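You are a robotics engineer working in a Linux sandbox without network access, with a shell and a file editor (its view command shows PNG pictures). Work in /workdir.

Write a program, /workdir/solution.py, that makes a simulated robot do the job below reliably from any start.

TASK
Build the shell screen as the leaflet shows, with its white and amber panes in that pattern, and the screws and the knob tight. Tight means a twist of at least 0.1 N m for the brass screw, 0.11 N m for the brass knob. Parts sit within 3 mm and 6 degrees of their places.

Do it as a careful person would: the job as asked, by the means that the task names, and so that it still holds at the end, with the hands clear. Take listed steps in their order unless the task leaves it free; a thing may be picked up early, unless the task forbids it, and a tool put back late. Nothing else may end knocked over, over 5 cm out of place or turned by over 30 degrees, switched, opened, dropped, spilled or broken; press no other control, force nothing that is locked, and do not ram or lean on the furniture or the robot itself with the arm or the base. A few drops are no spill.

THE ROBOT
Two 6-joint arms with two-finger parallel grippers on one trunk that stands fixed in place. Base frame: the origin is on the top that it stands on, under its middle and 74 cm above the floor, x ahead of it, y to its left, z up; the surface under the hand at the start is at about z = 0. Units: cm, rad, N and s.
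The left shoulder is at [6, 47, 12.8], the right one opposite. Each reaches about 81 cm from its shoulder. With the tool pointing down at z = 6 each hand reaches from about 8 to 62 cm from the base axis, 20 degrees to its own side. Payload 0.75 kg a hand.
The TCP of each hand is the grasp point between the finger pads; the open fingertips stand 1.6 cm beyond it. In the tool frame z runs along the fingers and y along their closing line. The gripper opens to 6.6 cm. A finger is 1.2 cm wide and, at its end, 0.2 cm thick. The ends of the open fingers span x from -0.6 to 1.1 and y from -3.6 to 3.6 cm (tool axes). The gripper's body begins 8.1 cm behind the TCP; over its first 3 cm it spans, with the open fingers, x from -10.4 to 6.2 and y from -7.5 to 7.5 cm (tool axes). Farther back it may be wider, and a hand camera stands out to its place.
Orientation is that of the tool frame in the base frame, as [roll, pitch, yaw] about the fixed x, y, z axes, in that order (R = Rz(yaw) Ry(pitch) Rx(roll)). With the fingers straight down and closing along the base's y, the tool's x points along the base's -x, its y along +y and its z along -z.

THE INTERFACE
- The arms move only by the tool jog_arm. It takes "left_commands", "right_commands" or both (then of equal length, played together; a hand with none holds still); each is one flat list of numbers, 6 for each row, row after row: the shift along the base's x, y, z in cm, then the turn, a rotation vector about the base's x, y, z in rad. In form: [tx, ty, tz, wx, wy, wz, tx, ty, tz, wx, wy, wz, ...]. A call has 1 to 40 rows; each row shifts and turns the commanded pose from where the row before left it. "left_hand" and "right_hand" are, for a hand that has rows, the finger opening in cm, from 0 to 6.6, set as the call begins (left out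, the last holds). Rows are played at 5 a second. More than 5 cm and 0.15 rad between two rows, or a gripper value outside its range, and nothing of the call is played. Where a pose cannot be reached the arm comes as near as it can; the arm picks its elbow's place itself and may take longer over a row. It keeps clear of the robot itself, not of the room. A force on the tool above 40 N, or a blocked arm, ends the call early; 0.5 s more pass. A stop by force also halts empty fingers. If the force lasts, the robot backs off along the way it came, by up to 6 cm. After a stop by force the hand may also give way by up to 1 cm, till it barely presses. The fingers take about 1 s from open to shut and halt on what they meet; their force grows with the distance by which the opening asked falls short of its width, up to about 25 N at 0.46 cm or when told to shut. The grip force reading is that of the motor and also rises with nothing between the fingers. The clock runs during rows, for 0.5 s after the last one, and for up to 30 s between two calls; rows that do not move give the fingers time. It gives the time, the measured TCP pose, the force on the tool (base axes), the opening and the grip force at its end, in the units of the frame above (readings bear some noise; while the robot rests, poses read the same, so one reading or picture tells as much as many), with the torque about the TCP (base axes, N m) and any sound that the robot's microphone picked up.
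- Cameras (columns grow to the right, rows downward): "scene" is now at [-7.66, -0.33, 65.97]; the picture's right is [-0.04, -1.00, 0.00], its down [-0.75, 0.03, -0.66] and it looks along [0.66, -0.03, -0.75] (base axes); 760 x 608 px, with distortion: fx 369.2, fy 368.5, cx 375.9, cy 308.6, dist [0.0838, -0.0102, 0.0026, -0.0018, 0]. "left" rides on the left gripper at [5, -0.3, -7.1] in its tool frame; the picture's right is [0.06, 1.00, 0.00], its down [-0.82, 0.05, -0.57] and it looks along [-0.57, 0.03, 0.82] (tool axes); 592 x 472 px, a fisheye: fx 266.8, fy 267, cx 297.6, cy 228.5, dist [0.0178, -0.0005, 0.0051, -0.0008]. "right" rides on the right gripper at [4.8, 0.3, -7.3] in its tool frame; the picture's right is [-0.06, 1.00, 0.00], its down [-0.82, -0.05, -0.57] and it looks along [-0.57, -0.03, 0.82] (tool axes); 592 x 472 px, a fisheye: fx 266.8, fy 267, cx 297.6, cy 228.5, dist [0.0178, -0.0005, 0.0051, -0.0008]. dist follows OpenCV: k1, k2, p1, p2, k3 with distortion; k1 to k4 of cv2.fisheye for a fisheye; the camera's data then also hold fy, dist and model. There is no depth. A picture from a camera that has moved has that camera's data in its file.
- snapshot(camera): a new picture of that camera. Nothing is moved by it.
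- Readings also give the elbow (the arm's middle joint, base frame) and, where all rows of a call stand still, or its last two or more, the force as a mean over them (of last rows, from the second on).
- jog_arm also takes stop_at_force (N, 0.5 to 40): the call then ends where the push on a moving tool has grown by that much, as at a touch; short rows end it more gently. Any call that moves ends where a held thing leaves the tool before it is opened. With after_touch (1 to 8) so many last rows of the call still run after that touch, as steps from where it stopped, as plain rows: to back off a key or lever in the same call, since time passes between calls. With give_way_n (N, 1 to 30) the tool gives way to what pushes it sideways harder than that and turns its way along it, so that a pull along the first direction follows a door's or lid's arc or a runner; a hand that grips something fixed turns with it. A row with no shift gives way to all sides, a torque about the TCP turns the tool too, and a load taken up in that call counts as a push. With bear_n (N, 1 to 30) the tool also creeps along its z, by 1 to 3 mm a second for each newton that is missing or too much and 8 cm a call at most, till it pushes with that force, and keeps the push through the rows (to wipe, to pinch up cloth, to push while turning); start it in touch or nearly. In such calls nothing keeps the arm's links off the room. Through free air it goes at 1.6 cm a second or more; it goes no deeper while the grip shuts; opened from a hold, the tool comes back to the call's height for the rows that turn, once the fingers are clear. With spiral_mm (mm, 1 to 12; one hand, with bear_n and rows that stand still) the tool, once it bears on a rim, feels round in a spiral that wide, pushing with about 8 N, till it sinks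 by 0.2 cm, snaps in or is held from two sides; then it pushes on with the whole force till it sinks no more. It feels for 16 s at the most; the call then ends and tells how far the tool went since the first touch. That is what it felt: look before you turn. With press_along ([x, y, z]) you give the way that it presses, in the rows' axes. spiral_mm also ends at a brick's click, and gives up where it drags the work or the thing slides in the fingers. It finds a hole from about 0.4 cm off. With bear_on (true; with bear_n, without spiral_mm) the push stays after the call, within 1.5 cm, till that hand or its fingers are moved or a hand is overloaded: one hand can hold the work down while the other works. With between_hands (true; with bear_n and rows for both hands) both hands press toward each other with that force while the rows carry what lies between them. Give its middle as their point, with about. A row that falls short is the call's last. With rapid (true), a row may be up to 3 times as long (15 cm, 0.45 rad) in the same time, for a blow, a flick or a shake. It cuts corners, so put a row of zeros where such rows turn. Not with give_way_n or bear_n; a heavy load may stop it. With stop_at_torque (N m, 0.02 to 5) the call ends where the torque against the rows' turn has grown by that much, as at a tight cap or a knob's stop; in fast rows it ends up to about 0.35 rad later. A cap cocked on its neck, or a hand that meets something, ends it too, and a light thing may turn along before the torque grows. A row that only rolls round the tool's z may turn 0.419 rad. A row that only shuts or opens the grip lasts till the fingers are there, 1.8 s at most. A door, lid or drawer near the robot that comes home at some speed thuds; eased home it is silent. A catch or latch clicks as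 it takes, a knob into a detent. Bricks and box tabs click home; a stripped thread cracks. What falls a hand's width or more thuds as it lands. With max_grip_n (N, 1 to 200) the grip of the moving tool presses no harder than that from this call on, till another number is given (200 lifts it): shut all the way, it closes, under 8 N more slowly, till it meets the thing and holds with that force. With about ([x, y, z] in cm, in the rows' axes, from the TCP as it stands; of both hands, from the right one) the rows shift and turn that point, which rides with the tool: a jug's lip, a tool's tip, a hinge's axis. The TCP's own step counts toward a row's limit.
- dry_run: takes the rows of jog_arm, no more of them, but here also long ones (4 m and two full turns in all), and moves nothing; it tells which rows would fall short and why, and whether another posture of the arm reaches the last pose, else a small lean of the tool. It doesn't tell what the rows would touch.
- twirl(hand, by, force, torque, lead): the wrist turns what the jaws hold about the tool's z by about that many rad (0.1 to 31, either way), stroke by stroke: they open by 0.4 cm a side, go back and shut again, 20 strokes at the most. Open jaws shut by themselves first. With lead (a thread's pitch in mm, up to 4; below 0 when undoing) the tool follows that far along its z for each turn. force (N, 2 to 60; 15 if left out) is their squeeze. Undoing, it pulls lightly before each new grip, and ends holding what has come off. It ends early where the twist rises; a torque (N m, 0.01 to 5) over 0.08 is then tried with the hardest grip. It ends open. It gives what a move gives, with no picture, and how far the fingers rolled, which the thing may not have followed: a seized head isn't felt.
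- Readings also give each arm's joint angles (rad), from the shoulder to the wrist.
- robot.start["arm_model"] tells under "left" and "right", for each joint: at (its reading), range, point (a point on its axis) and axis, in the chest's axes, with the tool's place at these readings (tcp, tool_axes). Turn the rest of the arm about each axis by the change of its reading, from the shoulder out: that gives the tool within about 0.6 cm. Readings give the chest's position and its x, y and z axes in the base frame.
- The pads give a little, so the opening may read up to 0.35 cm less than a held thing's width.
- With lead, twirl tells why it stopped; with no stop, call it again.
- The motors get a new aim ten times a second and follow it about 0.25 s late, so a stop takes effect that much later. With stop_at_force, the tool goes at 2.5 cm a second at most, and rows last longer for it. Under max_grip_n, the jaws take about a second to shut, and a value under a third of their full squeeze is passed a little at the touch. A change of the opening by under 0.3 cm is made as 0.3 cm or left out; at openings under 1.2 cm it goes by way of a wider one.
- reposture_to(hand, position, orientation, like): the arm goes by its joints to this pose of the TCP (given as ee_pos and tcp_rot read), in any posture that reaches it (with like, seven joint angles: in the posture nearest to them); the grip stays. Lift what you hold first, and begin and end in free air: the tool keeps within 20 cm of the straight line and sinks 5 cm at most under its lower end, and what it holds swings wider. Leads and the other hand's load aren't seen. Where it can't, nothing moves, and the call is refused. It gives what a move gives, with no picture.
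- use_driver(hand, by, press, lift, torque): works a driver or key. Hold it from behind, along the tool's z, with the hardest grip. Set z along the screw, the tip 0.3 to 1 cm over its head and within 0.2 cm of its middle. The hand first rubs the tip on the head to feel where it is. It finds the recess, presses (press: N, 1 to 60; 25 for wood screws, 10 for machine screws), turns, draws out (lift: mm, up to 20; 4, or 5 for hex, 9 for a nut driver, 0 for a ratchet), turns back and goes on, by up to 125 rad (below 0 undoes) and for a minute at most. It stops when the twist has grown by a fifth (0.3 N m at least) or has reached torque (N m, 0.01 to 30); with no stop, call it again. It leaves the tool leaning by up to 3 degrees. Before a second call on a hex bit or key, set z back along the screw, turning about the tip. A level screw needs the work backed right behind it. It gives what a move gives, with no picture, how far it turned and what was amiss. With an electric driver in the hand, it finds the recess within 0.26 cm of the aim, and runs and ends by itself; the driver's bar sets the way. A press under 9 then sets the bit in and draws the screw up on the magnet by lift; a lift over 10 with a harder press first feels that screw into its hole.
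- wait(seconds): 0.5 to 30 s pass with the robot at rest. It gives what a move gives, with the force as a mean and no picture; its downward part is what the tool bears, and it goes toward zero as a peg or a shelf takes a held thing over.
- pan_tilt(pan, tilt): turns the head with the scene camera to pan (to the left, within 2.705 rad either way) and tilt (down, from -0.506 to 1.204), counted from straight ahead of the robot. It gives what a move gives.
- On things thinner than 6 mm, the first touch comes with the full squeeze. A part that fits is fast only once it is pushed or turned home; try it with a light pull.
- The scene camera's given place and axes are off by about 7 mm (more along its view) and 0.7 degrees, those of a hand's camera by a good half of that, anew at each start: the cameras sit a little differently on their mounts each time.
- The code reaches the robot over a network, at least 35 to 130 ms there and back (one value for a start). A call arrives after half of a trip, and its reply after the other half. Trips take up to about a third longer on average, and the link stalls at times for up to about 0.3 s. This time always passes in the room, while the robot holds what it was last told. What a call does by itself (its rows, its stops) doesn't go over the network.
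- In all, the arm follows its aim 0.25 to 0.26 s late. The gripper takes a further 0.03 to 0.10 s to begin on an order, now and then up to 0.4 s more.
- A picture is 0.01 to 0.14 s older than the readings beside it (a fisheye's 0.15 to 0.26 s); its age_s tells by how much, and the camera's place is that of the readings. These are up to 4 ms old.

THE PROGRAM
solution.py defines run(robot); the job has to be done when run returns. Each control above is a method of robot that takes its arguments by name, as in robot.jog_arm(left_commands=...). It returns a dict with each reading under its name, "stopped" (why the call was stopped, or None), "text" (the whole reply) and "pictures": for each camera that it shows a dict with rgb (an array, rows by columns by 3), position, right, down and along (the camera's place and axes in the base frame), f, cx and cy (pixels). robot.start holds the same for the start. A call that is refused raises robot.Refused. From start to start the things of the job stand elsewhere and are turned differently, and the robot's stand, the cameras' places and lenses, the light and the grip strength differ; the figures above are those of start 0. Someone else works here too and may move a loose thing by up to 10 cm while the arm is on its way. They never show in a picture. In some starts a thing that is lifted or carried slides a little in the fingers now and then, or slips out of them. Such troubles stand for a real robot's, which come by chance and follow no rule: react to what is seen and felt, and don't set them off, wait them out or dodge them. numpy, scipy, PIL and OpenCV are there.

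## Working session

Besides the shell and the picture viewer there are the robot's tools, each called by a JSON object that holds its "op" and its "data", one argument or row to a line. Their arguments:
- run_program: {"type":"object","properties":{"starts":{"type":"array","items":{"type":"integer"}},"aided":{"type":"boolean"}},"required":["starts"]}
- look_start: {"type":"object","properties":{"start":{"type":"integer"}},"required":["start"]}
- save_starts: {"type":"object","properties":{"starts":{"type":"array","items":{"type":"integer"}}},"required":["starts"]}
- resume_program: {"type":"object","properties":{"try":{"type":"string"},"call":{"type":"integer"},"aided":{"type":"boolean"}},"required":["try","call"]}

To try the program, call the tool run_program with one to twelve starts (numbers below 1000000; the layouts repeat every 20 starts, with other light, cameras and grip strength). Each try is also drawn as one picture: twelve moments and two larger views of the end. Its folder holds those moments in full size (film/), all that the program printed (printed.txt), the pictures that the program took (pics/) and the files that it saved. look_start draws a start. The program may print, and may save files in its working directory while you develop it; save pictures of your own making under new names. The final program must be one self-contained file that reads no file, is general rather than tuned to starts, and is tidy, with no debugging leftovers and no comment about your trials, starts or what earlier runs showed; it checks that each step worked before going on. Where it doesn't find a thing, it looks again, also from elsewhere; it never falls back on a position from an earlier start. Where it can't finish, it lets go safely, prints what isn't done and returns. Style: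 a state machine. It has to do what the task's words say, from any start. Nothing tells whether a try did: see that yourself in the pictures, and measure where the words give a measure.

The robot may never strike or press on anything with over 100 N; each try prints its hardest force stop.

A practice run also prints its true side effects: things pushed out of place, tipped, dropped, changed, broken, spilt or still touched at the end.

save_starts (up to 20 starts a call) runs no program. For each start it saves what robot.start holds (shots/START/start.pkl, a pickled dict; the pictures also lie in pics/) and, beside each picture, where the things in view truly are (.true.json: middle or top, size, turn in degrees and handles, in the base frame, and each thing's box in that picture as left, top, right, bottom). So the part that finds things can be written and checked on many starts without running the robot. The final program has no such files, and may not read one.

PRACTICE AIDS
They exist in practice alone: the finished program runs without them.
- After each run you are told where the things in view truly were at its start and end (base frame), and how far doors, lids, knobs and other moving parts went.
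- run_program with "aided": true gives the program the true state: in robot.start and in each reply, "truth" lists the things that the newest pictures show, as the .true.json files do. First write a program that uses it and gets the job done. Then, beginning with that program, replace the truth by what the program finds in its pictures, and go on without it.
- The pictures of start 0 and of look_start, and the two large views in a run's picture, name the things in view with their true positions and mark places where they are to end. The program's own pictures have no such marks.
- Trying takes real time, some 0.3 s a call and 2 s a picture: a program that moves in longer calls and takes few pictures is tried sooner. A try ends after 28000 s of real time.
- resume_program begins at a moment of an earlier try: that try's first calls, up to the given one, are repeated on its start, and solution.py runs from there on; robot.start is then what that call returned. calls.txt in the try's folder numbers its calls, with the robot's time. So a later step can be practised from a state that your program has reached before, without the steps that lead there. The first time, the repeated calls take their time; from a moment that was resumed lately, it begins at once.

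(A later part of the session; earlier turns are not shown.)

```bash
cd /workdir; cat src/b_vision.py; cat src/dev.py; cat build.py
```

```text
# ---------------------------------------------------------------------------------------------
# Vision
# ---------------------------------------------------------------------------------------------

TABLE_COLOUR = np.array([150, 183, 153], np.float32)

Outline = namedtuple("Outline", "points tangents normals materials upness free")
Fit = namedtuple("Fit", "pose covariance score")
Footprint = namedtuple("Footprint", "length width height material")


def above(value, threshold, softness):
    return 0.5 + 0.5 * np.tanh((value - threshold) / (2 * softness))


def likeness(rgb, material):
    """How much colours look like a material, from 0 to 1."""
    r, g, b = np.moveaxis(rgb, -1, 0)
    red, yellow = (r - g) / (r + g + 16), (g - b) / (g + b + 16)
    if material == WOOD:
        return above(red, 0.19, 0.035)
    if material == PINE:
        return above(red, 0.015, 0.012) * above(0.19, red, 0.02) * above(yellow, 0.12, 0.03) * above(g, 55, 10)
    if material == BRASS:
        return above(yellow, 0.27, 0.04) * above(0.26, red, 0.03)
    if material == AMBER:
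        return above(yellow, 0.33, 0.04) * above(0.32, red, 0.03)
    if material == WHITE:
        return above(0.16, yellow, 0.025) * above(red, -0.04, 0.015) * above(g, 85, 12)
    if material == BLACK:
        return above(75, rgb.max(-1), 10) * above(0.25, np.abs(red), 0.04)
    if material == TABLE:
        return above(-0.05, red, 0.01)
    if material == HANDLE:
        return np.maximum(likeness(rgb, BRASS), likeness(rgb, BLACK))
    return np.ones_like(r)


def sample(image, pixels):
    """An image's values at fractional pixels."""
    flat = pixels.reshape(-1, 2).astype(np.float32)
    rows = np.r_[flat, np.zeros((-len(flat) % 1024, 2), np.float32)].reshape(-1, 1024, 2)
    values = cv2.remap(image, rows, None, cv2.INTER_LINEAR, borderMode=cv2.BORDER_REPLICATE)
    return values.reshape((-1,) + image.shape[2:])[:len(flat)].reshape(pixels.shape[:-1] + image.shape[2:])


def camera_pose(picture):
    matrix = pose(*picture["position"])
    matrix[:3, :3] = Rotation.from_matrix(np.c_[picture["right"], picture["down"], picture["along"]]).as_matrix()
    return matrix


class View:
    """A picture, balanced on the table's colour, with its lens and its camera's pose."""

    IMAGE_CIRCLE = 292

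    def __init__(self, picture, camera):
        self.camera = camera
        self.fisheye = picture["model"] == "fisheye"
        self.focal = np.array([picture["f"], picture["fy"]])
        self.centre = np.array([picture["cx"], picture["cy"]])
        self.distortion = np.array(picture["dist"], float)
        self.rgb = picture["rgb"].astype(np.float32)
        r, g, b = np.moveaxis(self.rgb, -1, 0)
        table = (g > 1.06 * r) & (g < 1.7 * r) & (g > b) & (g > 70)
        if table.mean() > 0.005:
            self.rgb *= TABLE_COLOUR / np.median(self.rgb[table], 0)
        self.hidden = np.pad(np.zeros(np.subtract(r.shape, 12), np.uint8), 6, constant_values=1)
        if self.fisheye:
            rows, columns = np.indices(r.shape)
            self.hidden[np.hypot(columns - self.centre[0], rows - self.centre[1]) > self.IMAGE_CIRCLE] = 1

    def _bend(self, x, y):
        """The lens's distortion of ideal image coordinates."""
        k, r2 = self.distortion, x * x + y * y
        if self.fisheye:
            scale = 1 + r2 * (k[0] + r2 * (k[1] + r2 * (k[2] + r2 * k[3])))
            return np.stack([x * scale, y * scale], -1)
        scale = 1 + r2 * (k[0] + r2 * (k[1] + r2 * k[4]))
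        return np.stack([x * scale + 2 * k[2] * x * y + k[3] * (r2 + 2 * x * x),
                         y * scale + 2 * k[3] * x * y + k[2] * (r2 + 2 * y * y)], -1)

    def project(self, points):
        x, y, z = np.moveaxis(carry(inverse(self.camera), points), -1, 0)
        radius = np.hypot(x, y) + 1e-9
        scale = (np.minimum(np.arctan2(radius, z), 1.6) / radius if self.fisheye
                 else 1 / np.maximum(z, radius / 2))
        return self.centre + self.focal * self._bend(x * scale, y * scale)

    def rays(self, pixels):
        wanted = (pixels - self.centre) / self.focal
        ideal = wanted.copy()
        for _ in range(10):
            ideal += wanted - self._bend(ideal[..., 0], ideal[..., 1])
        radius = np.linalg.norm(ideal, axis=-1, keepdims=True) + 1e-9
        angle = radius if self.fisheye else np.arctan(radius)
        return np.concatenate([ideal / radius * np.sin(angle), np.cos(angle)], -1) @ self.camera[:3, :3].T

    def hide(self, corners, margin=3):
        """Leaves out what lies behind a convex body."""
        shares = np.linspace(0, 1, 6)[:, None, None, None]
        pixels = self.project((corners[:, None] * shares + corners * (1 - shares)).reshape(-1, 3))
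        hull = cv2.convexHull(pixels.round().astype(np.int32))
        cv2.fillConvexPoly(self.hidden, hull, 1)
        cv2.polylines(self.hidden, [hull], True, 1, 2 * margin + 1)

    def shows(self, pixels):
        return sample(self.hidden, pixels) == 0

    def across(self, place, points, tangents):
        """Where edge points appear, and the normals of their edges there."""
        pixels = self.project(carry(place, points))
        along = self.project(carry(place, points + 0.01 * tangents)) - pixels
        return pixels, along[:, ::-1] * [-1, 1] / (np.linalg.norm(along, axis=1, keepdims=True) + 1e-12)

    def sensitivity(self, place, points, normals):
        """How far edge points move across their edges for each part of a twist of the pose."""
        points_here = carry(place, points)
        pixels = self.project(points_here)
        shift = np.stack([((self.project(points_here + 1e-3 * axis) - pixels) * normals).sum(1) / 1e-3
                          for axis in place[:3, :3].T], -1)
        return np.c_[shift, np.cross(points, shift)]


def outline(view, shape, place, others=(), spacing=2.5):
    """The edge points of a shape that a view shows, with what lies on their two sides."""
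    eye = view.camera[:3, 3]
    facing = np.einsum("nij,nj->ni", shape.faces, carry(inverse(place), eye) - shape.points) > 0
    smooth = (shape.faces[:, 0] * shape.faces[:, 1]).sum(1) > 0.8
    pixels, normals = view.across(place, shape.points, shape.tangents)
    index = np.flatnonzero(facing.any(1) & ~(smooth & facing.all(1)))
    steps = np.minimum(np.linalg.norm(np.diff(pixels[index], axis=0, prepend=0), axis=1), spacing)
    index = index[(np.diff(np.cumsum(steps) // spacing, prepend=-1) > 0)]
    index = index[view.shows(pixels[index])]
    probes = pixels[index] + np.array([-0.05, 0.05, -2, 2])[:, None, None] * normals[index]
    depth, materials, faces = (np.reshape(a, (4, len(index)) + a.shape[1:])
                               for a in cast(eye, view.rays(probes.reshape(-1, 2)), [(shape, place), *others]))

    def alike(a, b):
        return (materials[a] == materials[b]) & ((materials[a] == NOTHING) | ((faces[a] * faces[b]).sum(1) > 0.8))

    beyond = depth[:2] - np.linalg.norm(carry(place, shape.points[index]) - eye, axis=1)
    keep = (np.abs(beyond.min(0)) < 0.08) & (~alike(0, 1) | (beyond.max(0) > 1.0))
    return Outline(shape.points[index][keep], shape.tangents[index][keep], normals[index][keep],
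                   materials[:2].T[keep], faces[:2, :, 2].T[keep], (alike(0, 2) & alike(1, 3))[keep])


def silhouettes(view, edges, materials):
    """For each material: its likeness map, the edge points that bound it, and their outward normals."""
    for material in materials:
        inside = edges.materials == material
        bounds = inside.sum(1) == 1
        if bounds.any():
            outward = edges.normals[bounds] * np.where(inside[bounds, :1], 1, -1)
            yield likeness(view.rgb, material), edges.points[bounds], outward


def align_colours(view, groups, guess, covariance):
    """The pose, among random ones about a guess, whose silhouettes suit the colours best."""
    random = np.random.default_rng(0)
    count = sum(len(points) for _, points, _ in groups)
    slopes = np.concatenate([view.sensitivity(guess, points, outward) for _, points, outward in groups])
    prior = np.linalg.inv(covariance)
    tries = np.r_[np.zeros((1, 6)), random.multivariate_normal(np.zeros(6), covariance, 2000)]
    for blur in (5, 3, 2, 1.3):
        turns = Rotation.from_rotvec(tries[:, 3:]).as_matrix().transpose(0, 2, 1)
        scores = -0.004 * np.einsum("ki,ij,kj->k", tries, prior, tries)
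        for image, points, outward in groups:
            soft = cv2.GaussianBlur(image, (0, 0), 0.6 * blur)
            pixels = view.project(carry(guess, points @ turns + tries[:, None, :3]))
            inside, outside = sample(soft, pixels - blur * outward), sample(soft, pixels + blur * outward)
            scores += (inside * (1 - outside)).sum(1) / count
        best = tries[np.argsort(-scores)[:24]]
        scatter = np.linalg.inv(4 * prior + slopes.T @ slopes / count / (0.45 * blur) ** 2)
        tries = np.r_[best, np.repeat(best, 30, 0) + random.multivariate_normal(np.zeros(6), scatter, 720)]
    return guess @ twist(best[0])


def measure_edges(view, edges, place, reach):
    """The picture's edge nearest to each model edge: its pixel, its normal and its quality."""
    pixels, normals = view.across(place, edges.points, edges.tangents)
    offsets = np.arange(-reach - 2, reach + 2.01, 0.5)
    line = pixels[:, None] + offsets[:, None] * normals[:, None]
    colours = np.mean([sample(view.rgb, line + k * normals[:, None, ::-1] * [1, -1]) for k in (-1, 0, 1)], 0)
    sides, offsets = (colours[:, :-8], colours[:, 8:]), offsets[4:-4]
    contrast = np.linalg.norm(colours[:, 6:-2] - colours[:, 2:-6], axis=2)
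    quality = contrast / (contrast + 20)
    for side in (0, 1):
        for material in set(edges.materials[:, side]) - {NOTHING, HOLE}:
            here = edges.materials[:, side] == material
            quality[here] *= 0.15 + 0.85 * likeness(sides[side][here], material)
            here &= edges.materials[:, 1 - side] == NOTHING
            quality[here] *= 1 - 0.7 * likeness(sides[1 - side][here], material)
    light = np.where(edges.materials == HOLE, -2, edges.upness)
    shaded = (edges.materials[:, 0] == edges.materials[:, 1]) | (edges.materials == HOLE).any(1)
    brighter = (shaded * (light[:, 1] - light[:, 0]))[:, None]
    quality *= (np.abs(brighter) < 0.5) | ((sides[1] - sides[0]).sum(2) * brighter > 0)
    peaks = quality[:, 1:-1] * (contrast[:, 1:-1] >= contrast[:, :-2]) * (contrast[:, 1:-1] > contrast[:, 2:])
    best = (peaks * np.exp(-(offsets[1:-1] / reach) ** 2)).argmax(1)
    rows = np.arange(len(best))
    left, middle, right = (contrast[rows, best + k] for k in range(3))
    found = offsets[best + 1] + 0.25 * np.clip((left - right) / np.minimum(left - 2 * middle + right, -1e-6), -1, 1)
    return pixels + found[:, None] * normals, normals, peaks[rows, best]


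def align_edges(view, edges, place, guess, covariance):
    """Refines a pose until its edges lie on the picture's. The score is the share that does."""
    prior = np.linalg.inv(covariance)
    for reach in (4, 3, 2):
        targets, normals, quality = measure_edges(view, edges, place, reach)
        for _ in range(4):
            slopes = view.sensitivity(place, edges.points, normals)
            misses = ((targets - view.project(carry(place, edges.points))) * normals).sum(1)
            weights = quality * np.where(edges.free, 1, 0.3) / (1 + (misses / (0.3 * reach)) ** 2)
            information = prior + slopes.T @ (slopes * weights[:, None])
            pull = slopes.T @ (weights * misses) - prior @ untwist(inverse(guess) @ place)
            place = place @ twist(np.linalg.solve(information, pull))
    telling = np.where(edges.materials[:, 0] != edges.materials[:, 1], 1, 0.2)
    score = np.average((np.abs(misses) < 1) * np.minimum(quality / 0.3, 1), weights=telling)
    return Fit(place, np.linalg.inv(information), score)


def fit(view, shape, guess, covariance, others=()):
    """Fits a shape to a view. The covariance is that of a twist in the guess's own axes."""
    materials = {material for _, material in shape.pieces} - {HOLE}
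    groups = list(silhouettes(view, outline(view, shape, guess, others, spacing=5), materials))
    if sum(len(points) for _, points, _ in groups) < 5:
        return Fit(guess, covariance, 0.0)
    starts = (align_colours(view, groups, guess, covariance), guess)
    outlines = [(outline(view, shape, start, others), start) for start in starts]
    fits = [align_edges(view, edges, start, guess, covariance) for edges, start in outlines if len(edges.points) >= 10]

    def merit(found):
        off = untwist(inverse(guess) @ found.pose)
        return found.score - 0.01 * off @ np.linalg.solve(covariance, off)

    return max(fits, key=merit, default=Fit(guess, covariance, 0.0))


def best_fit(view, shape, guesses, covariance, others=()):
    return max((fit(view, shape, guess, covariance, others) for guess in guesses), key=lambda each: each.score)


def search(view, footprint, floor, area, count):
    """Poses in an area (x0, x1, y0, y1) where a low block may stand, the likeliest first."""
    cell = 0.25
    length, width, height, material = footprint
    x, y = np.meshgrid(np.arange(area[0], area[1], cell), np.arange(area[2], area[3], cell))
    pixels = view.project(np.stack([x, y, np.full_like(x, floor + 0.6 * height)], -1))
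    plan = sample(likeness(view.rgb, material), pixels) * view.shows(pixels)
    margin = 0.3 + 0.45 * height
    radius = np.ceil((np.hypot(length, width) / 2 + margin + 1.5) / cell)
    kx, ky = np.meshgrid(*[np.arange(-radius, radius + 1) * cell] * 2)
    yaws, scores = np.radians(np.arange(-90, 90, 4)), []
    for yaw in yaws:
        outside = np.maximum(np.abs(kx * np.cos(yaw) + ky * np.sin(yaw)) - length / 2,
                             np.abs(ky * np.cos(yaw) - kx * np.sin(yaw)) - width / 2)
        body, ring = above(0, outside, 0.1), above(outside, margin, 0.1) * above(margin + 0.8, outside, 0.1)
        scores.append(cv2.filter2D(plan, -1, body / body.sum() - 1.5 * ring / ring.sum()))
    best, turns = np.max(scores, 0), yaws[np.argmax(scores, 0)]
    found = []
    while len(found) < count and best.max() > 0.15:
        peak = np.unravel_index(best.argmax(), best.shape)
        found.append(pose(x[peak], y[peak], floor, turns[peak]))
        best[np.hypot(x - x[peak], y - y[peak]) < max(length, width) / 2 + 0.5] = 0
    return found




# ============================ DEV ONLY ============================
import pickle as _pk, time as _time, traceback as _tb, base64 as _b64, zlib as _zl
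np.set_printoptions(precision=2, suppress=True, linewidth=200)
_LAST = []; _LOG = []; _TRUTH = {}; _N = [0]; _FITS = []; _T0 = _time.time()
def P(m):
    e = Rotation.from_matrix(m[:3, :3]).as_euler('xyz', degrees=True)
    return f"({m[0,3]:.2f},{m[1,3]:.2f},{m[2,3]:.2f}|{e[0]:.1f},{e[1]:.1f},{e[2]:.1f})"
def H(m): return P(m @ DOWNWARD)
def D(d): return f"[{d[0]:.2f} {d[1]:.2f} {d[2]:.2f}|{np.degrees(d[3]):.1f} {np.degrees(d[4]):.1f} {np.degrees(d[5]):.1f}]"
class _Spy:
    def __init__(s, robot): s._r = robot; s.start = robot.start; s.Refused = robot.Refused; s.last = robot.start
    def __getattr__(s, name):
        f = getattr(s._r, name)
        def call(**kw):
            r = f(**kw); _N[0] += 1
            if name != 'snapshot' and name != 'dry_run':
                s.last = r
                extra = [l for l in r['text'].split('\n') if not l.startswith(('left', 'right', 'time_s', 'chest', 'head pan'))]
                extra = [l for l in extra if not l.startswith('stops so far') and l != r['stopped']]
                if extra or r['stopped']: print('   #%d' % _N[0], name, 'STOP' if r['stopped'] else '', (r['stopped'] or '')[:110], ' / '.join(extra)[:300])
            if r.get('truth'): _TRUTH['t'] = r['truth']
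            return r
        return call
_fit0, _align0, _view0, _follow0 = fit, align_edges, View.__init__, Arm.follow
_Rec = namedtuple('_Rec', 'n picture marks camera')
def _vinit(s, picture, camera):
    _view0(s, picture, camera); s.n = _N[0]; s.marks = []; _FITS.append(_Rec(s.n, dict(picture, rgb=cv2.imencode('.png', picture['rgb'])[1]), s.marks, camera))
View.__init__ = _vinit
def align_edges(view, edges, place, guess, covariance):
    f = _align0(view, edges, place, guess, covariance)
    view.marks.append((None, view.project(carry(f.pose, edges.points)).astype(np.float32), f.score)); _LAST.append((f, view.marks[-1]))
    return f
def fit(view, shape, guess, covariance, others=()):
    _LAST.clear(); f = _fit0(view, shape, guess, covariance, others)
    drop = [id(m) for g, m in _LAST if g is not f]; view.marks[:] = [m for m in view.marks if id(m) not in drop]
    name = next((k for k, v in globals().items() if v is shape.pieces or (isinstance(v, Stand) and v.shape is shape)), None) or getattr(shape, 'name', len(shape.pieces))
    if view.fisheye or _VERB: print(f'   #{view.n} fit {name} score {f.score:.2f} at {P(f.pose)} moved {D(untwist(inverse(guess) @ f.pose))} sd {D(np.sqrt(np.diag(f.covariance)))}')
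    _LOG.append(dict(n=view.n, camera=view.camera.copy(), hidden=np.packbits(view.hidden), name=name, shape=(shape.pieces, getattr(shape, 'cover', ())), guess=guess, cov=covariance, others=[(s.pieces, getattr(s, 'cover', ()), p) for s, p in others], pose=f.pose, score=f.score))
    return f
_shape0 = Shape.__init__
def _sinit(s, pieces, cover=()): _shape0(s, pieces, cover); s.cover = cover
Shape.__init__ = _sinit
_VERB = 0
def _follow(s, path, **kw):
    try: _follow0(s, path, **kw)
    finally:
        r = s.robot.last
        print(f"   #{_N[0]} {s.side} -> {H(path[-1])} err {D(gap(s.tool, path[-1]))} F {r[s.side + '_ft_force']} w {s.width} {'T' if kw.get('touching') else ''}")
Arm.follow = _follow
def _tr(name):
    return [(t['centre'], t['yaw'], t['tilt']) for t in _TRUTH.get('t', []) if name in t['name']]
def _tz(arm):
    r = arm.robot.last
    return -Rotation.from_euler('xyz', r[arm.side + '_tcp_rot']).as_matrix()[:, 2] @ r[arm.side + '_torque']
def _after(cls, name, show):
    f = getattr(cls, name)
    def g(s, *a, **kw):
        n = _N[0]; r = f(s, *a, **kw); print(f'   #{_N[0]} {name}', show(s, a, kw, r, _N[0] - n)); return r
    setattr(cls, name, g)
def _foot(j):
    m = inverse(j.seat) @ j.arm.tool @ j.held
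    return f"foot {m[0,3]:.2f} {m[1,3]:.2f} {j.foot() - j.kind.entry:.2f} rot {np.degrees(untwist(m)[3:])} held {j.held[:3, 3]} {_tr(j.kind.name.replace('screwdriver', 'screw')) if j.kind.twist else ''}"
_after(Job, 'sight_both', lambda j, a, kw, r, n: _foot(j))
_after(Job, 'aim', lambda j, a, kw, r, n: f'{np.array(a[0])} calls {n} ' + _foot(j))
_after(Job, "find_held", lambda j, a, kw, r, n: f"held {P(DOWNWARD @ j.held)} " + (str(_tr("driver")) if j.kind is SCREWDRIVER else ""))
_after(Job, 'choose_berths', lambda j, a, kw, r, n: {k: P(v) for k, v in j.berths.items()})
_after(Job, 'drive', lambda j, a, kw, r, n: f'{r} ' + _foot(j))
_after(Arm, 'dip', lambda s, a, kw, r, n: f"{a[0]:.2f} {H(s.tool)} F {s.robot.last[s.side + '_ft_force']}")
_after(Arm, 'grip', lambda s, a, kw, r, n: f"{a} w {s.width} force {s.robot.last[s.side + '_grip_force']}")
_after(Arm, 'roll', lambda s, a, kw, r, n: f"{a[:2]} {kw} -> {r} at {s.joints[ROLL]:.2f} Tz {_tz(s):.3f} {H(s.tool)} w {s.width} {_tr('screw') + _tr('knob') if a[0] < 0 else ''}")
_ff0 = Arm.fit_fingers
def _ff(s, c):
    try: return _ff0(s, c)
    finally: print('   fingers', s.side, 'score %.2f' % _FITS[-1].marks[-1][2], D(untwist(inverse(s.given_mount) @ s.mount)))
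Arm.fit_fingers = _ff
def _dump():
    pics = {}
    for v in _FITS:
        pics[v.n] = dict(v.picture, marks=v.marks, camera=v.camera)
    _pk.dump((pics, _LOG), open('fits.pkl', 'wb'))
    print('calls', _N[0], 'real', round(_time.time() - _T0))
#!/usr/bin/env python3
"""build.py [-u UNTIL] [-r RUN CALL] [-x extra.py] [-f]"""
import argparse,pickle,base64,zlib,glob
p=argparse.ArgumentParser();p.add_argument('-u',type=int,default=99);p.add_argument('-r',nargs=2);p.add_argument('-x');p.add_argument('-f',action='store_true');a=p.parse_args()
rd=lambda f:open('/workdir/src/'+f).read()
s='\n\n'.join(rd(f).rstrip('\n')+'\n' for f in ['a_base.py','b_vision.py','c_arm.py','d_job.py'])
if not a.f:
    res=None
    if a.r:
        st=pickle.load(open(glob.glob(f'/workdir/runs/{a.r[0]}*/states.pkl')[0],'rb')); n,b=st[int(a.r[1])]
        res=(int(a.r[1]),n,base64.b64encode(zlib.compress(b)).decode()); print('resume at',n)
    s+=rd('dev.py')+f'_UNTIL = {a.u}\n_RESUME = {res!r}\n'+rd('x2.py')+(rd(a.x) if a.x else '')
open('/workdir/solution.py','w').write(s); compile(s,'solution.py','exec')
```

```bash
cd /workdir; cat src/x2.py; cat tmp/fv.py; cat tmp/sub.py; cp -r src tmp/src_ctx11; ls runs | tail -20; awk '/^== #671/,/^== #760/' runs/035_start3/printed.txt | cut -c1-220 | head -150
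```

```text
def _state(job):
    for a in job.arms.values(): a.robot = None
    r = job.robot; job.robot = job.world.robot = None
    cls = (Job, Arm, Calibration, Kinematics, Shape)
    def enc(o):
        if isinstance(o, cls): return ('obj', type(o).__name__, {k: enc(v) for k, v in vars(o).items() if not (type(o) is Calibration and k == 'arms')})
        if isinstance(o, dict): return {k: enc(v) for k, v in o.items()}
        if type(o) in (list, tuple): return type(o)(enc(v) for v in o)
        if isinstance(o, Enum): return ('enum', o.name)
        return o
    b = _pk.dumps(enc(job))
    job.robot = job.world.robot = r
    for a in job.arms.values(): a.robot = r
    return b
def _restore(b, robot):
    def dec(o):
        if type(o) is tuple and o and isinstance(o[0], str) and o[0] == 'obj':
            x = object.__new__(globals()[o[1]]); x.__dict__.update({k: dec(v) for k, v in o[2].items()}); return x
        if type(o) is tuple and o and isinstance(o[0], str) and o[0] == 'enum': return State[o[1]]
        if isinstance(o, dict): return {k: dec(v) for k, v in o.items()}
        if type(o) in (list, tuple): return type(o)(dec(v) for v in o)
        return o
    job = dec(_pk.loads(b)); job.robot = job.world.robot = robot; job.world.arms = job.arms
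    for a in job.arms.values(): a.robot = robot
    return job
_STATES = {}
def _wrap_state(name):
    f = getattr(Job, name)
    def g(job):
        if job.done >= _UNTIL: return State.DONE
        _STATES[_N[0]] = (name, _state(job))
        print(f'== #{_N[0]} t={job.robot.last["time_s"]:.0f} {name.upper()} step {job.done} {LEAFLET[min(job.done, len(LEAFLET) - 1)].kind.name} frame {P(job.world.frame)}')
        return f(job)
    setattr(Job, name, g)
for _s in State:
    if hasattr(Job, _s.name.lower()): _wrap_state(_s.name.lower())
def run(robot):
    robot = _Spy(robot)
    try:
        if _RESUME:
            _N[0], name, b = _RESUME
            job = _restore(_zl.decompress(_b64.b64decode(b)), robot)
            _after_resume(job)
            job.run(State[name.upper()])
        else: Job(robot).run()
    except Exception: _tb.print_exc(file=__import__('sys').stdout)
    _pk.dump(_STATES, open('states.pkl', 'wb'))
    _dump()
def _after_resume(job): pass
"""fv.py RUN n1 n2 ... [-z zoom] [-c cols] [--raw] [--crop x0,y0,x1,y1 (rotated coords)] : pictures with fits"""
import sys,pickle,glob,cv2,numpy as np,argparse
p=argparse.ArgumentParser();p.add_argument('run');p.add_argument('n',type=int,nargs='+');p.add_argument('-z',type=float,default=1);p.add_argument('-c',type=int,default=3);p.add_argument('--raw',action='store_true');p.add_argument('--both',action='store_true');p.add_argument('--crop');p.add_argument('-g',type=float,default=1);a=p.parse_args()
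pics,log=pickle.load(open(glob.glob(f'/workdir/runs/{a.run}*/fits.pkl')[0],'rb'))
out=[]
for n in a.n:
  for raw in ((1,0) if a.both else (a.raw,)):
    q=pics[n]; im=cv2.imdecode(q["rgb"],1).copy(); h,w=im.shape[:2]; fish=q['model']=='fisheye'
    im=(255*(im/255.)**(1/a.g)).astype(np.uint8)
    if fish: im=im[::-1,::-1]
    x0,y0,x1,y1=map(int,a.crop.split(',')) if a.crop else (0,0,w,h)
    im=cv2.resize(np.ascontiguousarray(im[y0:y1,x0:x1]),None,fx=a.z,fy=a.z,interpolation=cv2.INTER_CUBIC)
    if not raw:
      for g,f,s in q['marks']:
        for pts,c in ((f,(0,255,0) if s>.5 else (255,0,255)),):
            if fish: pts=[w-1,h-1]-pts
            for x,y in ((pts-[x0,y0]+.5)*a.z-.5).round().astype(int): cv2.circle(im,(int(x),int(y)),1 if a.z>2.5 else 0,c,-1)
    cv2.putText(im,str(n),(3,14),0,.5,(0,255,255),1); out.append(im)
H=max(i.shape[0] for i in out);W=max(i.shape[1] for i in out);c=min(a.c,len(out))
M=np.zeros((H*((len(out)+c-1)//c),W*c,3),np.uint8)
for i,im in enumerate(out): M[i//c*H:i//c*H+im.shape[0],i%c*W:i%c*W+im.shape[1]]=im
cv2.imwrite('/workdir/tmp/a.png',M[...,::-1])
A,B,C,J='src/a_base.py','src/b_vision.py','src/c_arm.py','src/d_job.py'
def sub(f,a,b):
    s=open(f).read(); assert s.count(a)==1,(f,a,s.count(a)); open(f,'w').write(s.replace(a,b))
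def between(f,a,b,new):
    s=open(f).read(); i=s.index(a); j=s.index(b,i); open(f,'w').write(s[:i]+new+s[j:])
025_start0
026_start0
027_start0
028_start0
029_start0
030_start0
031_start0
032_start0
033_start1
033_start2
033_start4
033_start6
034_start4
034_start6
034_start8
034_start9
035_start1
035_start3
035_start5
035_start7
== #671 t=1366 PARK step 14 screwdriver frame (23.12,-3.10,-0.01|0.1,0.1,-14.3)
== #671 t=1366 FIND step 14 screwdriver frame (23.12,-3.10,-0.01|0.1,0.1,-14.3)
   #673 right -> (26.07,-36.95,8.26|-0.0,-0.1,171.9) err [0.26 -0.06 0.08|0.5 -0.8 0.2] F [0.5, -0.3, 0.3] w 6.3 
   #674 fit 5 score 0.80 at (26.27,-36.68,0.12|0.0,0.7,-5.1) moved [0.05 0.30 -0.29|-0.0 0.6 3.0] sd [0.02 0.02 0.04|0.4 0.3 0.2]
   #674 fit 5 score 0.36 at (26.52,-36.70,0.09|-0.0,0.1,173.9) moved [-0.31 -0.31 -0.32|0.0 0.2 2.0] sd [0.03 0.02 0.06|0.4 0.3 0.5]
== #674 t=1376 GRASP step 14 screwdriver frame (23.12,-3.10,-0.01|0.1,0.1,-14.3)
   #675 right -> (26.17,-36.67,4.97|0.0,-0.0,174.9) err [0.25 0.10 -0.06|0.4 -0.5 0.0] F [-0.5, -1.3, -2.1] w 5.32 
   #676 fit 5 score 0.69 at (26.20,-36.68,0.11|-0.0,0.7,-5.2) moved [-0.07 -0.01 -0.00|-0.0 0.7 -0.1] sd [0.01 0.01 0.02|0.4 0.2 0.1]
   #676 fit 5 score 0.30 at (26.49,-36.72,0.21|0.0,-0.8,174.7) moved [-0.22 0.02 0.09|0.0 -0.8 -0.2] sd [0.02 0.02 0.04|0.4 0.3 0.3]
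   #677 right -> (26.10,-36.67,2.76|0.0,-0.0,174.8) err [0.00 -0.02 -0.03|0.1 -0.2 0.2] F [-1.2, 0.1, 0.2] w 5.32 
   #678 right -> (26.10,-36.67,1.96|0.0,-0.0,174.8) err [0.14 0.08 -0.02|0.2 -0.3 0.2] F [-0.5, -1.1, 0.3] w 5.32 
   #679 right -> (26.10,-36.67,1.96|0.0,-0.0,174.8) err [0.10 0.06 -0.02|0.2 -0.0 0.3] F [1.8, 2.9, 1.8] w 5.32 
   #680 right -> (26.10,-36.67,1.96|0.0,-0.0,174.8) err [0.03 -0.02 -0.02|0.0 0.1 -0.3] F [1.3, 0.8, -0.3] w 5.32 
   #681 grip (0,) w 3.25 force 33.2
   #682 right -> (26.14,-36.67,5.95|0.1,-0.0,174.6) err [-0.20 -0.13 -0.12|-0.1 0.3 0.1] F [-1.1, -1.2, -3.4] w 3.25 
   #683 fit DRIVER score 0.63 at (32.86,-37.63,4.85|-7.1,-82.8,-1.4) moved [-0.16 -0.35 -0.14|-3.2 2.1 0.4] sd [0.02 0.01 0.01|0.1 0.2 0.9]
   #683 find_held held (-7.10,0.35,-0.99|-5.8,-82.8,-177.4) []
== #683 t=1391 STAND_UP step 14 screwdriver frame (23.12,-3.10,-0.01|0.1,0.1,-14.3)
   #684 right -> (26.20,-29.68,13.00|0.0,-0.0,121.6) err [-0.08 -0.11 -0.04|0.3 0.2 -0.1] F [-1.1, -2.3, -2.3] w 3.25 
   #685 fit DRIVER score 0.66 at (29.53,-35.83,11.98|-3.7,-82.2,-58.0) moved [-0.01 -0.01 -0.00|0.0 0.5 -0.0] sd [0.02 0.01 0.01|0.1 0.2 0.9]
   #685 find_held held (-7.10,0.36,-0.99|-5.2,-82.3,-177.9) []
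   #686 right -> (26.52,-29.52,8.57|0.0,-82.3,121.6) err [-0.02 -0.06 -0.15|0.1 -0.2 0.4] F [-2.2, -1.2, -0.2] w 3.25 
   #687 grip (0, 12) w 3.28 force 12.6
   #688 right -> (26.52,-29.52,7.17|0.0,-82.3,121.6) err [0.06 0.02 0.25|0.4 0.2 0.1] F [0.0, 1.1, 7.7] w 3.28 T
   #689 right -> (27.10,-30.35,6.83|0.0,-62.3,121.6) err [0.05 0.11 0.44|0.5 0.1 0.0] F [0.4, -3.8, 10.8] w 3.3 T
   #690 fit DRIVER score 0.75 at (26.41,-29.55,0.43|-3.3,6.7,-58.1) moved [0.24 -0.07 0.28|-0.5 -2.2 -0.1] sd [0.02 0.01 0.00|0.1 0.2 1.0]
   #690 find_held held (-5.77,0.41,-3.94|-4.1,-55.9,-179.5) []
   #691 right -> (27.28,-30.20,6.80|0.0,-35.9,121.6) err [0.07 0.21 0.42|0.6 -0.2 -0.4] F [2.9, -1.2, 9.8] w 3.3 T
   #692 fit DRIVER score 0.62 at (26.54,-29.42,0.45|-3.7,6.2,-60.6) moved [0.23 -0.17 0.20|-0.4 -2.5 -2.3] sd [0.02 0.02 0.01|0.2 0.2 1.2]
   #692 find_held held (-3.38,0.56,-5.96|-3.1,-29.9,177.9) []
   #693 right -> (27.51,-29.93,6.66|0.0,-9.7,121.6) err [-0.00 0.16 0.48|0.7 -0.7 -0.0] F [-3.5, -2.5, 2.8] w 3.25 T
   #694 fit DRIVER score 0.61 at (26.62,-29.28,0.46|-4.7,5.5,-59.3) moved [0.19 -0.17 0.12|-1.6 -3.2 0.6] sd [0.02 0.03 0.02|0.2 0.1 1.2]
   #694 find_held held (-0.40,0.73,-6.74|-5.7,-4.3,179.0) []
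   #695 right -> (27.82,-29.83,6.51|0.0,-8.6,121.6) err [0.01 0.34 0.53|1.0 -0.5 -0.2] F [-4.8, -0.3, 7.5] w 3.28 T
   #696 fit DRIVER score 0.62 at (26.79,-29.13,0.43|-6.2,5.1,-58.7) moved [0.43 -0.19 0.07|-1.5 -3.9 0.3] sd [0.02 0.03 0.01|0.2 0.1 1.2]
   #696 find_held held (-0.34,0.93,-6.66|-7.3,-3.9,179.8) []
   #697 right -> (28.15,-29.57,6.40|0.0,-8.6,121.6) err [0.09 0.27 0.61|0.9 -0.6 -0.3] F [0.0, 0.5, 9.8] w 3.3 T
   #698 fit DRIVER score 0.67 at (27.10,-28.90,0.45|-6.9,6.2,-58.8) moved [0.35 -0.09 0.05|-0.8 -2.7 -0.4] sd [0.02 0.03 0.02|0.2 0.1 1.2]
   #698 find_held held (-0.24,1.01,-6.61|-8.1,-2.8,179.8) []
   #699 right -> (28.51,-29.27,6.38|0.0,-8.6,121.6) err [0.04 0.19 0.62|0.6 -0.5 -0.5] F [-3.5, -2.0, 8.7] w 3.28 T
   #700 fit DRIVER score 0.63 at (27.41,-28.66,0.47|-6.9,6.3,-58.4) moved [0.28 0.02 0.01|0.2 -2.4 0.2] sd [0.02 0.04 0.02|0.3 0.2 1.1]
   #700 find_held held (-0.21,0.99,-6.60|-7.9,-2.3,-179.7) []
   #701 grip (0,) w 3.22 force 31.0
   #702 right -> (28.57,-29.09,11.00|-0.8,-8.8,121.2) err [-0.20 -0.06 -0.16|-0.0 0.1 -0.2] F [-2.0, -1.2, -3.9] w 3.22 
   #703 fit DRIVER score 0.60 at (27.30,-28.72,4.34|-6.4,6.5,-59.0) moved [-0.01 0.07 0.02|0.6 0.2 -0.3] sd [0.02 0.03 0.02|0.2 0.2 1.2]
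   #703 find_held held (-0.20,0.92,-6.59|-7.3,-2.2,-180.0) []
== #703 t=1432 CARRY step 14 screwdriver frame (23.12,-3.10,-0.01|0.1,0.1,-14.3)
   #704 left -> (20.60,14.02,28.33|-0.1,-37.2,-104.3) err [-0.03 0.04 -0.09|-0.2 -0.5 -0.0] F [0.6, -1.1, -1.3] w 6.58 
   #705 right -> (12.94,0.41,26.50|-0.1,-0.1,165.7) err [-0.16 0.03 0.13|0.3 -0.1 -0.0] F [-1.4, -11.9, -9.7] w 3.22 
   #706 fit 34 score 0.92 at (23.05,-2.94,0.02|0.2,0.1,-14.4) moved [-0.10 0.13 0.03|0.1 0.0 -0.0] sd [0.04 0.02 0.04|0.0 0.1 0.1]
   #707 fit 34 score 0.87 at (23.21,-3.05,0.04|0.1,0.1,-14.4) moved [0.19 0.03 0.05|-0.0 -0.1 0.1] sd [0.02 0.02 0.02|0.1 0.1 0.1]
   #706 fit DRIVER score 0.60 at (12.74,-0.27,20.02|-6.6,-2.2,-14.4) moved [-0.01 0.04 -0.00|0.4 0.1 0.3] sd [0.03 0.04 0.02|0.3 0.2 1.2]
   #707 fit DRIVER score 0.64 at (12.79,-0.32,20.23|-6.9,-2.1,-14.3) moved [0.07 -0.06 0.21|-0.3 0.1 0.1] sd [0.11 0.10 0.04|1.0 1.1 1.7]
   #707 find_held held (-0.25,0.91,-6.38|-7.2,-2.0,-179.6) []
   #707 sight_both foot 0.15 -0.08 1.94 rot [  -3.53   10.94 -179.56] held [0.25 0.91 6.38] [([33.4, -5.9, 17.2], 53.0, 0), ([13.0, -0.5, 17.2], 59.0, 0)]
== #707 t=1442 TIGHTEN step 14 screwdriver frame (23.12,-3.04,-0.01|0.1,0.1,-14.5)
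   #708 right -> (12.91,0.50,25.20|-0.1,-0.1,165.5) err [-0.05 0.21 -0.21|-0.1 0.1 0.0] F [1.5, 7.3, 1.7] w 3.22 
   #712 fit 34 score 0.93 at (23.12,-3.00,-0.00|0.1,0.1,-14.5) moved [-0.01 0.04 0.01|0.0 -0.0 -0.0] sd [0.03 0.02 0.03|0.0 0.1 0.1]
   #713 fit 34 score 0.88 at (23.10,-3.03,-0.00|0.1,0.2,-14.5) moved [-0.01 -0.01 0.01|-0.0 0.0 0.0] sd [0.02 0.02 0.02|0.1 0.1 0.1]
   #712 fit DRIVER score 0.59 at (12.76,-0.37,18.67|-7.6,-2.2,-15.4) moved [-0.06 -0.00 -0.18|-0.3 -0.1 -0.9] sd [0.02 0.05 0.02|0.3 0.2 1.2]
   #713 fit DRIVER score 0.79 at (12.83,-0.42,18.84|-7.8,-2.4,-15.4) moved [0.08 -0.05 0.17|-0.2 -0.2 0.0] sd [0.08 0.09 0.04|0.9 0.8 1.7]
   #713 find_held held (-0.27,0.96,-6.38|-7.7,-2.3,179.5) []
   #713 sight_both foot 0.09 0.03 0.55 rot [  3.83 -12.25 178.56] held [0.27 0.96 6.38] [([33.4, -5.9, 17.2], 53.0, 0), ([13.0, -0.5, 17.2], 59.0, 0)]
   #715 aim [0 0] calls 8 foot 0.05 0.03 0.60 rot [  3.25 -11.85 178.74] held [0.27 0.96 6.38] [([33.4, -5.9, 17.2], 53.0, 0), ([13.0, -0.5, 17.2], 59.0, 0)]
   #716 dip 1.60 (12.82,0.63,24.81|0.5,-0.1,165.4) F [-2.4, -11.5, -2.4]
   #717 roll (2.85, 0.12) {'stop_at_torque': 0.16} -> False at 2.85 Tz 0.121 (12.39,-0.67,24.59|0.4,-0.3,-86.2) w 3.22 
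   #717 drive False foot -0.43 -0.15 -0.08 rot [ -8.21   3.52 -72.11] held [0.27 0.96 6.38] [([33.4, -6.1, 17.2], 53.0, 1), ([13.0, -0.7, 17.2], 52.0, 1)]
   #718 dip -1.00 (12.20,-0.96,25.44|0.3,0.6,-86.2) F [0.7, 2.6, -2.5]
   #720 right -> (12.91,0.58,25.20|-0.1,-0.1,165.5) err [0.02 0.14 -0.08|-0.2 0.2 -0.1] F [0.8, 4.2, 1.0] w 3.19 
   #723 fit 34 score 0.86 at (22.88,-3.20,0.00|0.1,0.3,-13.7) moved [-0.19 -0.23 0.01|-0.0 0.1 0.8] sd [0.06 0.01 0.03|0.0 0.1 0.1]
   #724 fit 34 score 0.85 at (22.71,-3.13,-0.03|0.1,0.3,-13.7) moved [-0.30 0.00 -0.02|0.0 0.1 0.1] sd [0.02 0.02 0.02|0.1 0.1 0.1]
   #723 fit DRIVER score 0.61 at (12.83,-0.26,18.51|-7.4,-3.2,-15.2) moved [-0.01 0.09 -0.17|0.7 -0.6 -0.3] sd [0.02 0.04 0.02|0.3 0.2 1.2]
   #724 fit DRIVER score 0.69 at (12.98,-0.33,18.70|-7.6,-3.9,-15.1) moved [0.17 -0.05 0.18|-0.2 -0.7 0.0] sd [0.10 0.09 0.03|0.9 1.0 1.7]
   #724 find_held held (-0.43,0.93,-6.37|-7.2,-3.6,179.5) []
   #724 sight_both foot -0.26 -0.43 0.41 rot [  6.06 -11.97 177.75] held [0.43 0.93 6.37] [([33.1, -5.9, 17.2], 54.0, 0), ([12.6, -0.8, 17.2], 52.0, 0)]
   #729 aim [0 0] calls 11 foot -0.04 0.10 0.68 rot [  5.62 -12.52 178.28] held [0.43 0.93 6.37] [([33.1, -5.9, 17.2], 54.0, 0), ([12.6, -0.8, 17.2], 52.0, 0)]
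   #730 dip 1.68 (12.45,0.46,24.77|1.3,-0.1,166.0) F [-0.8, -2.2, 4.6]
   #731 roll (2.85, 0.12) {'stop_at_torque': 0.16} -> False at 2.85 Tz 0.030 (11.93,-1.06,24.76|-0.1,-1.4,-85.6) w 3.19 
   #731 drive False foot -0.19 -0.02 0.08 rot [ -7.5    2.69 -72.56] held [0.43 0.93 6.37] [([33.1, -5.9, 17.2], 54.0, 0), ([12.6, -0.8, 17.2], 52.0, 0)]
   #732 dip -1.00 (11.94,-1.04,25.64|0.2,-0.2,-85.7) F [2.0, 6.3, 0.2]
   #734 right -> (12.34,0.33,25.19|-0.1,-0.1,166.4) err [-0.02 0.01 0.33|-0.1 -0.1 -0.2] F [0.5, -2.7, -3.5] w 3.19 
   #737 fit 34 score 0.92 at (22.78,-3.09,-0.02|0.1,0.2,-13.6) moved [-0.10 0.02 -0.01|0.0 0.0 0.0] sd [0.03 0.02 0.03|0.0 0.1 0.1]
   #738 fit 34 score 0.88 at (22.84,-3.14,-0.00|0.1,0.1,-13.5) moved [0.01 0.01 0.00|0.0 -0.0 0.1] sd [0.02 0.02 0.02|0.1 0.1 0.1]
   #737 fit DRIVER score 0.63 at (12.34,-0.49,18.46|-7.5,-4.1,-14.4) moved [-0.09 0.04 -0.17|0.2 0.0 -0.1] sd [0.02 0.04 0.02|0.3 0.2 1.2]
   #738 fit DRIVER score 0.70 at (12.49,-0.50,18.63|-7.1,-4.9,-14.2) moved [0.17 0.01 0.16|0.3 -0.8 0.0] sd [0.10 0.09 0.04|1.0 1.1 1.7]
   #738 find_held held (-0.51,0.88,-6.38|-6.6,-4.4,179.5) []
   #738 sight_both foot 0.11 -0.17 0.34 rot [  7.73 -11.27 178.49] held [0.51 0.88 6.38] [([33.1, -5.9, 17.2], 54.0, 0), ([12.6, -0.8, 17.2], 52.0, 0)]
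   #740 aim [0.1 0. ] calls 8 foot 0.10 0.09 0.39 rot [  7.18 -11.75 178.66] held [0.51 0.88 6.38] [([33.1, -5.9, 17.2], 54.0, 0), ([12.6, -0.8, 17.2], 52.0, 0)]
   #741 dip 1.39 (12.16,0.44,24.75|1.2,0.3,166.5) F [3.0, 13.5, 19.8]
   #742 roll (2.85, 0.12) {'stop_at_torque': 0.16} -> False at 2.84 Tz -0.005 (11.82,-1.30,24.65|-0.4,-1.9,-85.2) w 3.16 
   #742 drive False foot -0.12 0.22 -0.04 rot [ -6.91   1.89 -72.21] held [0.51 0.88 6.38] [([33.1, -5.9, 17.2], 54.0, 0), ([12.6, -0.8, 17.2], 52.0, 0)]
   #743 dip -1.00 (11.75,-1.32,25.22|-0.1,-0.8,-85.0) F [1.1, 7.3, 2.5]
   #745 right -> (12.34,0.19,25.20|-0.1,-0.1,166.4) err [0.00 0.08 0.30|0.0 -0.3 0.1] F [1.6, 8.0, 3.7] w 3.16 
   #748 fit 34 score 0.93 at (22.84,-3.14,-0.01|0.1,0.1,-13.6) moved [0.03 -0.00 -0.00|0.0 -0.0 -0.0] sd [0.03 0.02 0.03|0.0 0.1 0.1]
   #749 fit 34 score 0.88 at (22.81,-3.14,-0.00|0.1,0.1,-13.5) moved [-0.00 0.00 0.00|-0.0 -0.0 0.0] sd [0.02 0.02 0.02|0.1 0.1 0.1]
   #748 fit DRIVER score 0.57 at (12.51,-0.70,18.53|-7.3,-5.3,-14.3) moved [-0.03 0.01 -0.15|-0.1 -0.4 -0.5] sd [0.02 0.04 0.01|0.3 0.2 1.2]
   #749 fit DRIVER score 0.68 at (12.59,-0.74,18.67|-7.5,-5.7,-14.3) moved [0.10 -0.03 0.12|-0.1 -0.3 -0.0] sd [0.09 0.10 0.05|1.0 1.1 1.7]
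   #749 find_held held (-0.57,0.91,-6.39|-6.8,-5.2,179.1) []
   #749 sight_both foot -0.05 0.04 0.37 rot [  8.96 -11.81 178.25] held [0.57 0.91 6.39] [([33.1, -5.9, 17.2], 54.0, 0), ([12.6, -0.8, 17.2], 52.0, 0)]
   #755 aim [-0.07  0.07] calls 12 foot -0.02 0.11 0.55 rot [  8.49 -11.2  178.59] held [0.57 0.91 6.39] [([33.1, -5.9, 17.2], 54.0, 0), ([12.6, -0.8, 17.2], 52.0, 0)]
   #756 dip 1.55 (12.19,0.44,24.73|0.8,0.2,166.8) F [1.1, 7.2, 13.0]
   #757 roll (2.85, 0.12) {'stop_at_torque': 0.16} -> False at 2.84 Tz 0.049 (12.04,-1.31,24.73|-0.4,-0.9,-85.1) w 3.16 
   #757 drive False foot -0.32 0.00 0.03 rot [ -8.18   0.51 -72.61] held [0.57 0.91 6.39] [([33.1, -5.9, 17.2], 54.0, 0), ([12.6, -0.8, 17.2], 52.0, 0)]
   #758 dip -1.00 (11.91,-1.44,25.30|-0.2,-0.4,-85.5) F [2.1, 7.3, 2.5]
   #760 right -> (12.24,0.42,25.21|-0.1,-0.1,166.5) err [0.10 0.10 0.38|0.3 -0.3 -0.1] F [2.0, 10.4, 5.3] w 3.14 
   #767 fit 34 score 0.94 at (22.78,-3.12,0.00|0.1,0.1,-13.6) moved [-0.03 0.01 0.01|0.0 -0.0 -0.0] sd [0.03 0.02 0.03|0.0 0.1 0.1]
   #768 fit 34 score 0.89 at (22.80,-3.12,-0.00|0.1,0.1,-13.6) moved [0.02 0.00 0.01|-0.0 -0.0 0.1] sd [0.02 0.02 0.02|0.1 0.1 0.1]
   #767 fit DRIVER score 0.59 at (12.53,-0.41,18.63|-7.2,-6.4,-15.2) moved [0.01 0.02 -0.12|-0.0 -0.6 -1.0] sd [0.02 0.03 0.02|0.3 0.2 1.2]
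   #768 fit DRIVER score 0.67 at (12.60,-0.43,18.82|-7.2,-6.8,-15.2) moved [0.09 -0.03 0.18|0.0 -0.4 -0.0] sd [0.09 0.10 0.04|1.0 1.0 1.7]
   #768 find_held held (-0.66,0.92,-6.32|-6.7,-6.3,178.2) []
   #768 sight_both foot -0.01 -0.25 0.53 rot [ 10.62 -11.37 177.25] held [0.66 0.92 6.32] [([33.1, -5.9, 17.2], 54.0, 0), ([12.6, -0.8, 17.2], 52.0, 0)]
   #770 aim [ 0.01 -0.1 ] calls 12 foot -0.02 -0.04 0.51 rot [ 10.49 -11.66 177.49] held [0.66 0.92 6.32] [([33.1, -5.9, 17.2], 54.0, 0), ([12.6, -0.8, 17.2], 52.0, 0)]
   #771 dip 1.51 (12.10,0.61,24.70|1.2,0.5,166.8) F [-1.4, -7.4, 3.0]
   #772 roll (2.85, 0.12) {'stop_at_torque': 0.16} -> False at 2.84 Tz -0.025 (12.07,-1.21,24.75|-0.8,-1.3,-85.1) w 3.14 
   #772 drive False foot -0.30 -0.12 0.11 rot [ -8.25  -0.3  -73.63] held [0.66 0.92 6.32] [([33.1, -5.9, 17.2], 54.0, 0), ([12.6, -0.8, 17.2], 52.0, 0)]
   #773 dip -1.00 (11.87,-1.33,25.17|-0.9,-1.0,-85.1) F [-0.8, -1.3, -4.2]
   #775 right -> (12.03,0.30,25.14|-0.1,-0.1,166.4) err [0.17 0.05 0.61|0.5 -0.4 -0.2] F [-0.7, -3.9, -4.0] w 3.14 
   #778 fit 34 score 0.94 at (22.77,-3.13,-0.01|0.1,0.1,-13.6) moved [-0.00 -0.02 -0.00|0.0 -0.0 0.0] sd [0.03 0.02 0.03|0.0 0.1 0.1]
   #779 fit 34 score 0.89 at (22.77,-3.12,-0.01|0.1,0.1,-13.5) moved [0.01 0.01 -0.00|0.0 -0.0 0.0] sd [0.02 0.02 0.02|0.1 0.1 0.1]
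   #778 fit DRIVER score 0.59 at (12.41,-0.62,18.71|-6.7,-7.4,-15.2) moved [0.01 0.08 -0.16|0.6 -0.3 -0.0] sd [0.02 0.04 0.02|0.3 0.1 1.2]
   #779 fit DRIVER score 0.73 at (12.52,-0.62,18.84|-6.4,-8.1,-15.1) moved [0.12 0.01 0.12|0.3 -0.7 0.0] sd [0.08 0.09 0.04|1.0 1.1 1.7]
   #779 find_held held (-0.80,0.84,-6.36|-5.9,-7.3,178.3) []
   #779 sight_both foot 0.00 -0.06 0.54 rot [ 12.56 -10.23 177.22] held [0.8  0.84 6.36] [([33.1, -5.9, 17.2], 54.0, 0), ([12.6, -0.8, 17.2], 52.0, 0)]
   #784 aim [0.06 0.08] calls 11 foot 0.07 0.17 0.45 rot [ 12.39 -10.64 177.57] held [0.8  0.84 6.36] [([33.1, -5.9, 17.2], 54.0, 0), ([12.6, -0.8, 17.2], 52.0, 0)]
   #785 dip 1.45 (11.81,0.42,24.71|1.4,0.6,166.8) F [1.2, 7.4, 15.1]
   #786 roll (2.85, 0.12) {'stop_at_torque': 0.16} -> False at 2.83 Tz 0.075 (12.03,-1.51,24.60|-0.7,-1.8,-84.8) w 3.14 
   #786 drive False foot -0.26 0.11 -0.08 rot [ -8.    -1.21 -73.24] held [0.8  0.84 6.36] [([33.1, -5.9, 17.2], 54.0, 0), ([12.6, -0.8, 17.2], 52.0, 0)]
   #787 dip -1.00 (11.98,-1.62,25.13|-0.7,-1.2,-84.9) F [1.6, -1.3, -3.3]
   #789 right -> (12.04,0.30,25.18|-0.1,-0.1,166.5) err [0.21 0.15 0.36|0.4 -0.7 -0.2] F [0.8, 4.6, 1.3] w 3.14 
   #793 fit 34 score 0.93 at (22.77,-3.04,-0.00|0.2,0.1,-13.5) moved [-0.01 0.09 0.00|0.1 -0.0 0.0] sd [0.03 0.02 0.03|0.0 0.1 0.1]
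   #794 fit 34 score 0.90 at (22.75,-3.13,0.00|0.1,0.2,-13.6) moved [0.00 -0.02 0.01|-0.0 0.0 -0.0] sd [0.02 0.02 0.02|0.1 0.1 0.1]
   #793 fit DRIVER score 0.56 at (12.50,-0.61,18.84|-6.0,-8.1,-15.1) moved [-0.06 0.05 -0.11|0.2 0.1 0.0] sd [0.02 0.04 0.01|0.3 0.1 1.2]
   #794 fit DRIVER score 0.78 at (12.57,-0.66,18.96|-6.4,-8.7,-15.1) moved [0.10 -0.05 0.10|-0.3 -0.6 -0.1] sd [0.08 0.10 0.05|1.0 1.1 1.7]
   #794 find_held held (-0.84,0.84,-6.35|-6.0,-7.7,178.3) []
   #794 sight_both foot -0.06 -0.02 0.66 rot [ 13.55 -10.15 177.19] held [0.84 0.84 6.35] [([33.1, -5.9, 17.2], 54.0, 0), ([12.6, -0.8, 17.2], 52.0, 0)]
   #798 aim [-0.1  -0.02] calls 11 foot -0.16 0.04 0.58 rot [ 12.85 -10.03 177.26] held [0.84 0.84 6.35] [([33.1, -5.9, 17.2], 54.0, 0), ([12.6, -0.8, 17.2], 52.0, 0)]
   #799 dip 1.58 (12.00,0.50,24.68|1.1,0.6,166.7) F [-2.3, -10.4, -2.5]
   #800 roll (2.85, 0.12) {'stop_at_torque': 0.16} -> False at 2.84 Tz 0.023 (12.30,-1.39,24.70|-0.9,-1.3,-85.4) w 3.14 
   #800 drive False foot -0.46 -0.14 0.02 rot [ -8.55  -1.97 -73.79] held [0.84 0.84 6.35] [([33.1, -5.9, 17.2], 54.0, 0), ([12.6, -0.8, 17.2], 52.0, 0)]
   #801 dip -1.00 (12.25,-1.50,24.95|-0.7,-1.0,-85.3) F [2.4, 10.5, 5.1]
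   #803 right -> (11.84,0.40,25.18|-0.1,-0.1,166.4) err [0.11 0.10 0.57|0.5 -0.7 -0.5] F [3.0, 14.1, 7.6] w 3.14 
   #808 fit 34 score 0.92 at (22.75,-3.20,-0.01|0.0,0.1,-13.6) moved [0.02 -0.08 -0.00|-0.1 -0.0 0.0] sd [0.03 0.02 0.03|0.0 0.1 0.1]
   #809 fit 34 score 0.90 at (22.75,-3.12,-0.02|0.1,0.1,-13.6) moved [0.00 0.02 -0.01|0.0 -0.0 -0.0] sd [0.02 0.02 0.02|0.1 0.1 0.1]
   #808 fit DRIVER score 0.51 at (12.33,-0.44,18.64|-5.9,-8.5,-15.4) moved [-0.05 0.06 -0.10|0.5 -0.0 0.0] sd [0.02 0.03 0.01|0.3 0.1 1.2]
   #809 fit DRIVER score 0.79 at (12.41,-0.46,18.78|-5.9,-8.9,-15.4) moved [0.10 -0.01 0.13|0.0 -0.4 -0.0] sd [0.09 0.10 0.05|1.0 0.9 1.7]
   #809 find_held held (-0.89,0.79,-6.33|-5.4,-8.1,178.3) []
   #809 sight_both foot 0.14 -0.21 0.49 rot [ 13.8   -9.42 176.97] held [0.89 0.79 6.33] [([33.1, -5.9, 17.2], 54.0, 0), ([12.6, -0.8, 17.2], 52.0, 0)]
   #813 aim [ 0.08 -0.05] calls 12 foot 0.04 0.05 0.58 rot [ 13.63  -9.91 177.  ] held [0.89 0.79 6.33] [([33.1, -5.9, 17.2], 54.0, 0), ([12.6, -0.8, 17.2], 52.0, 0)]
   #814 dip 1.58 (11.71,0.47,24.70|1.4,0.7,166.4) F [-0.8, -6.6, 2.5]
   #815 roll (2.85, 0.12) {'stop_at_torque': 0.16} -> False at 2.83 Tz 0.023 (12.05,-1.33,24.75|-0.8,-1.4,-84.6) w 3.14 
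```

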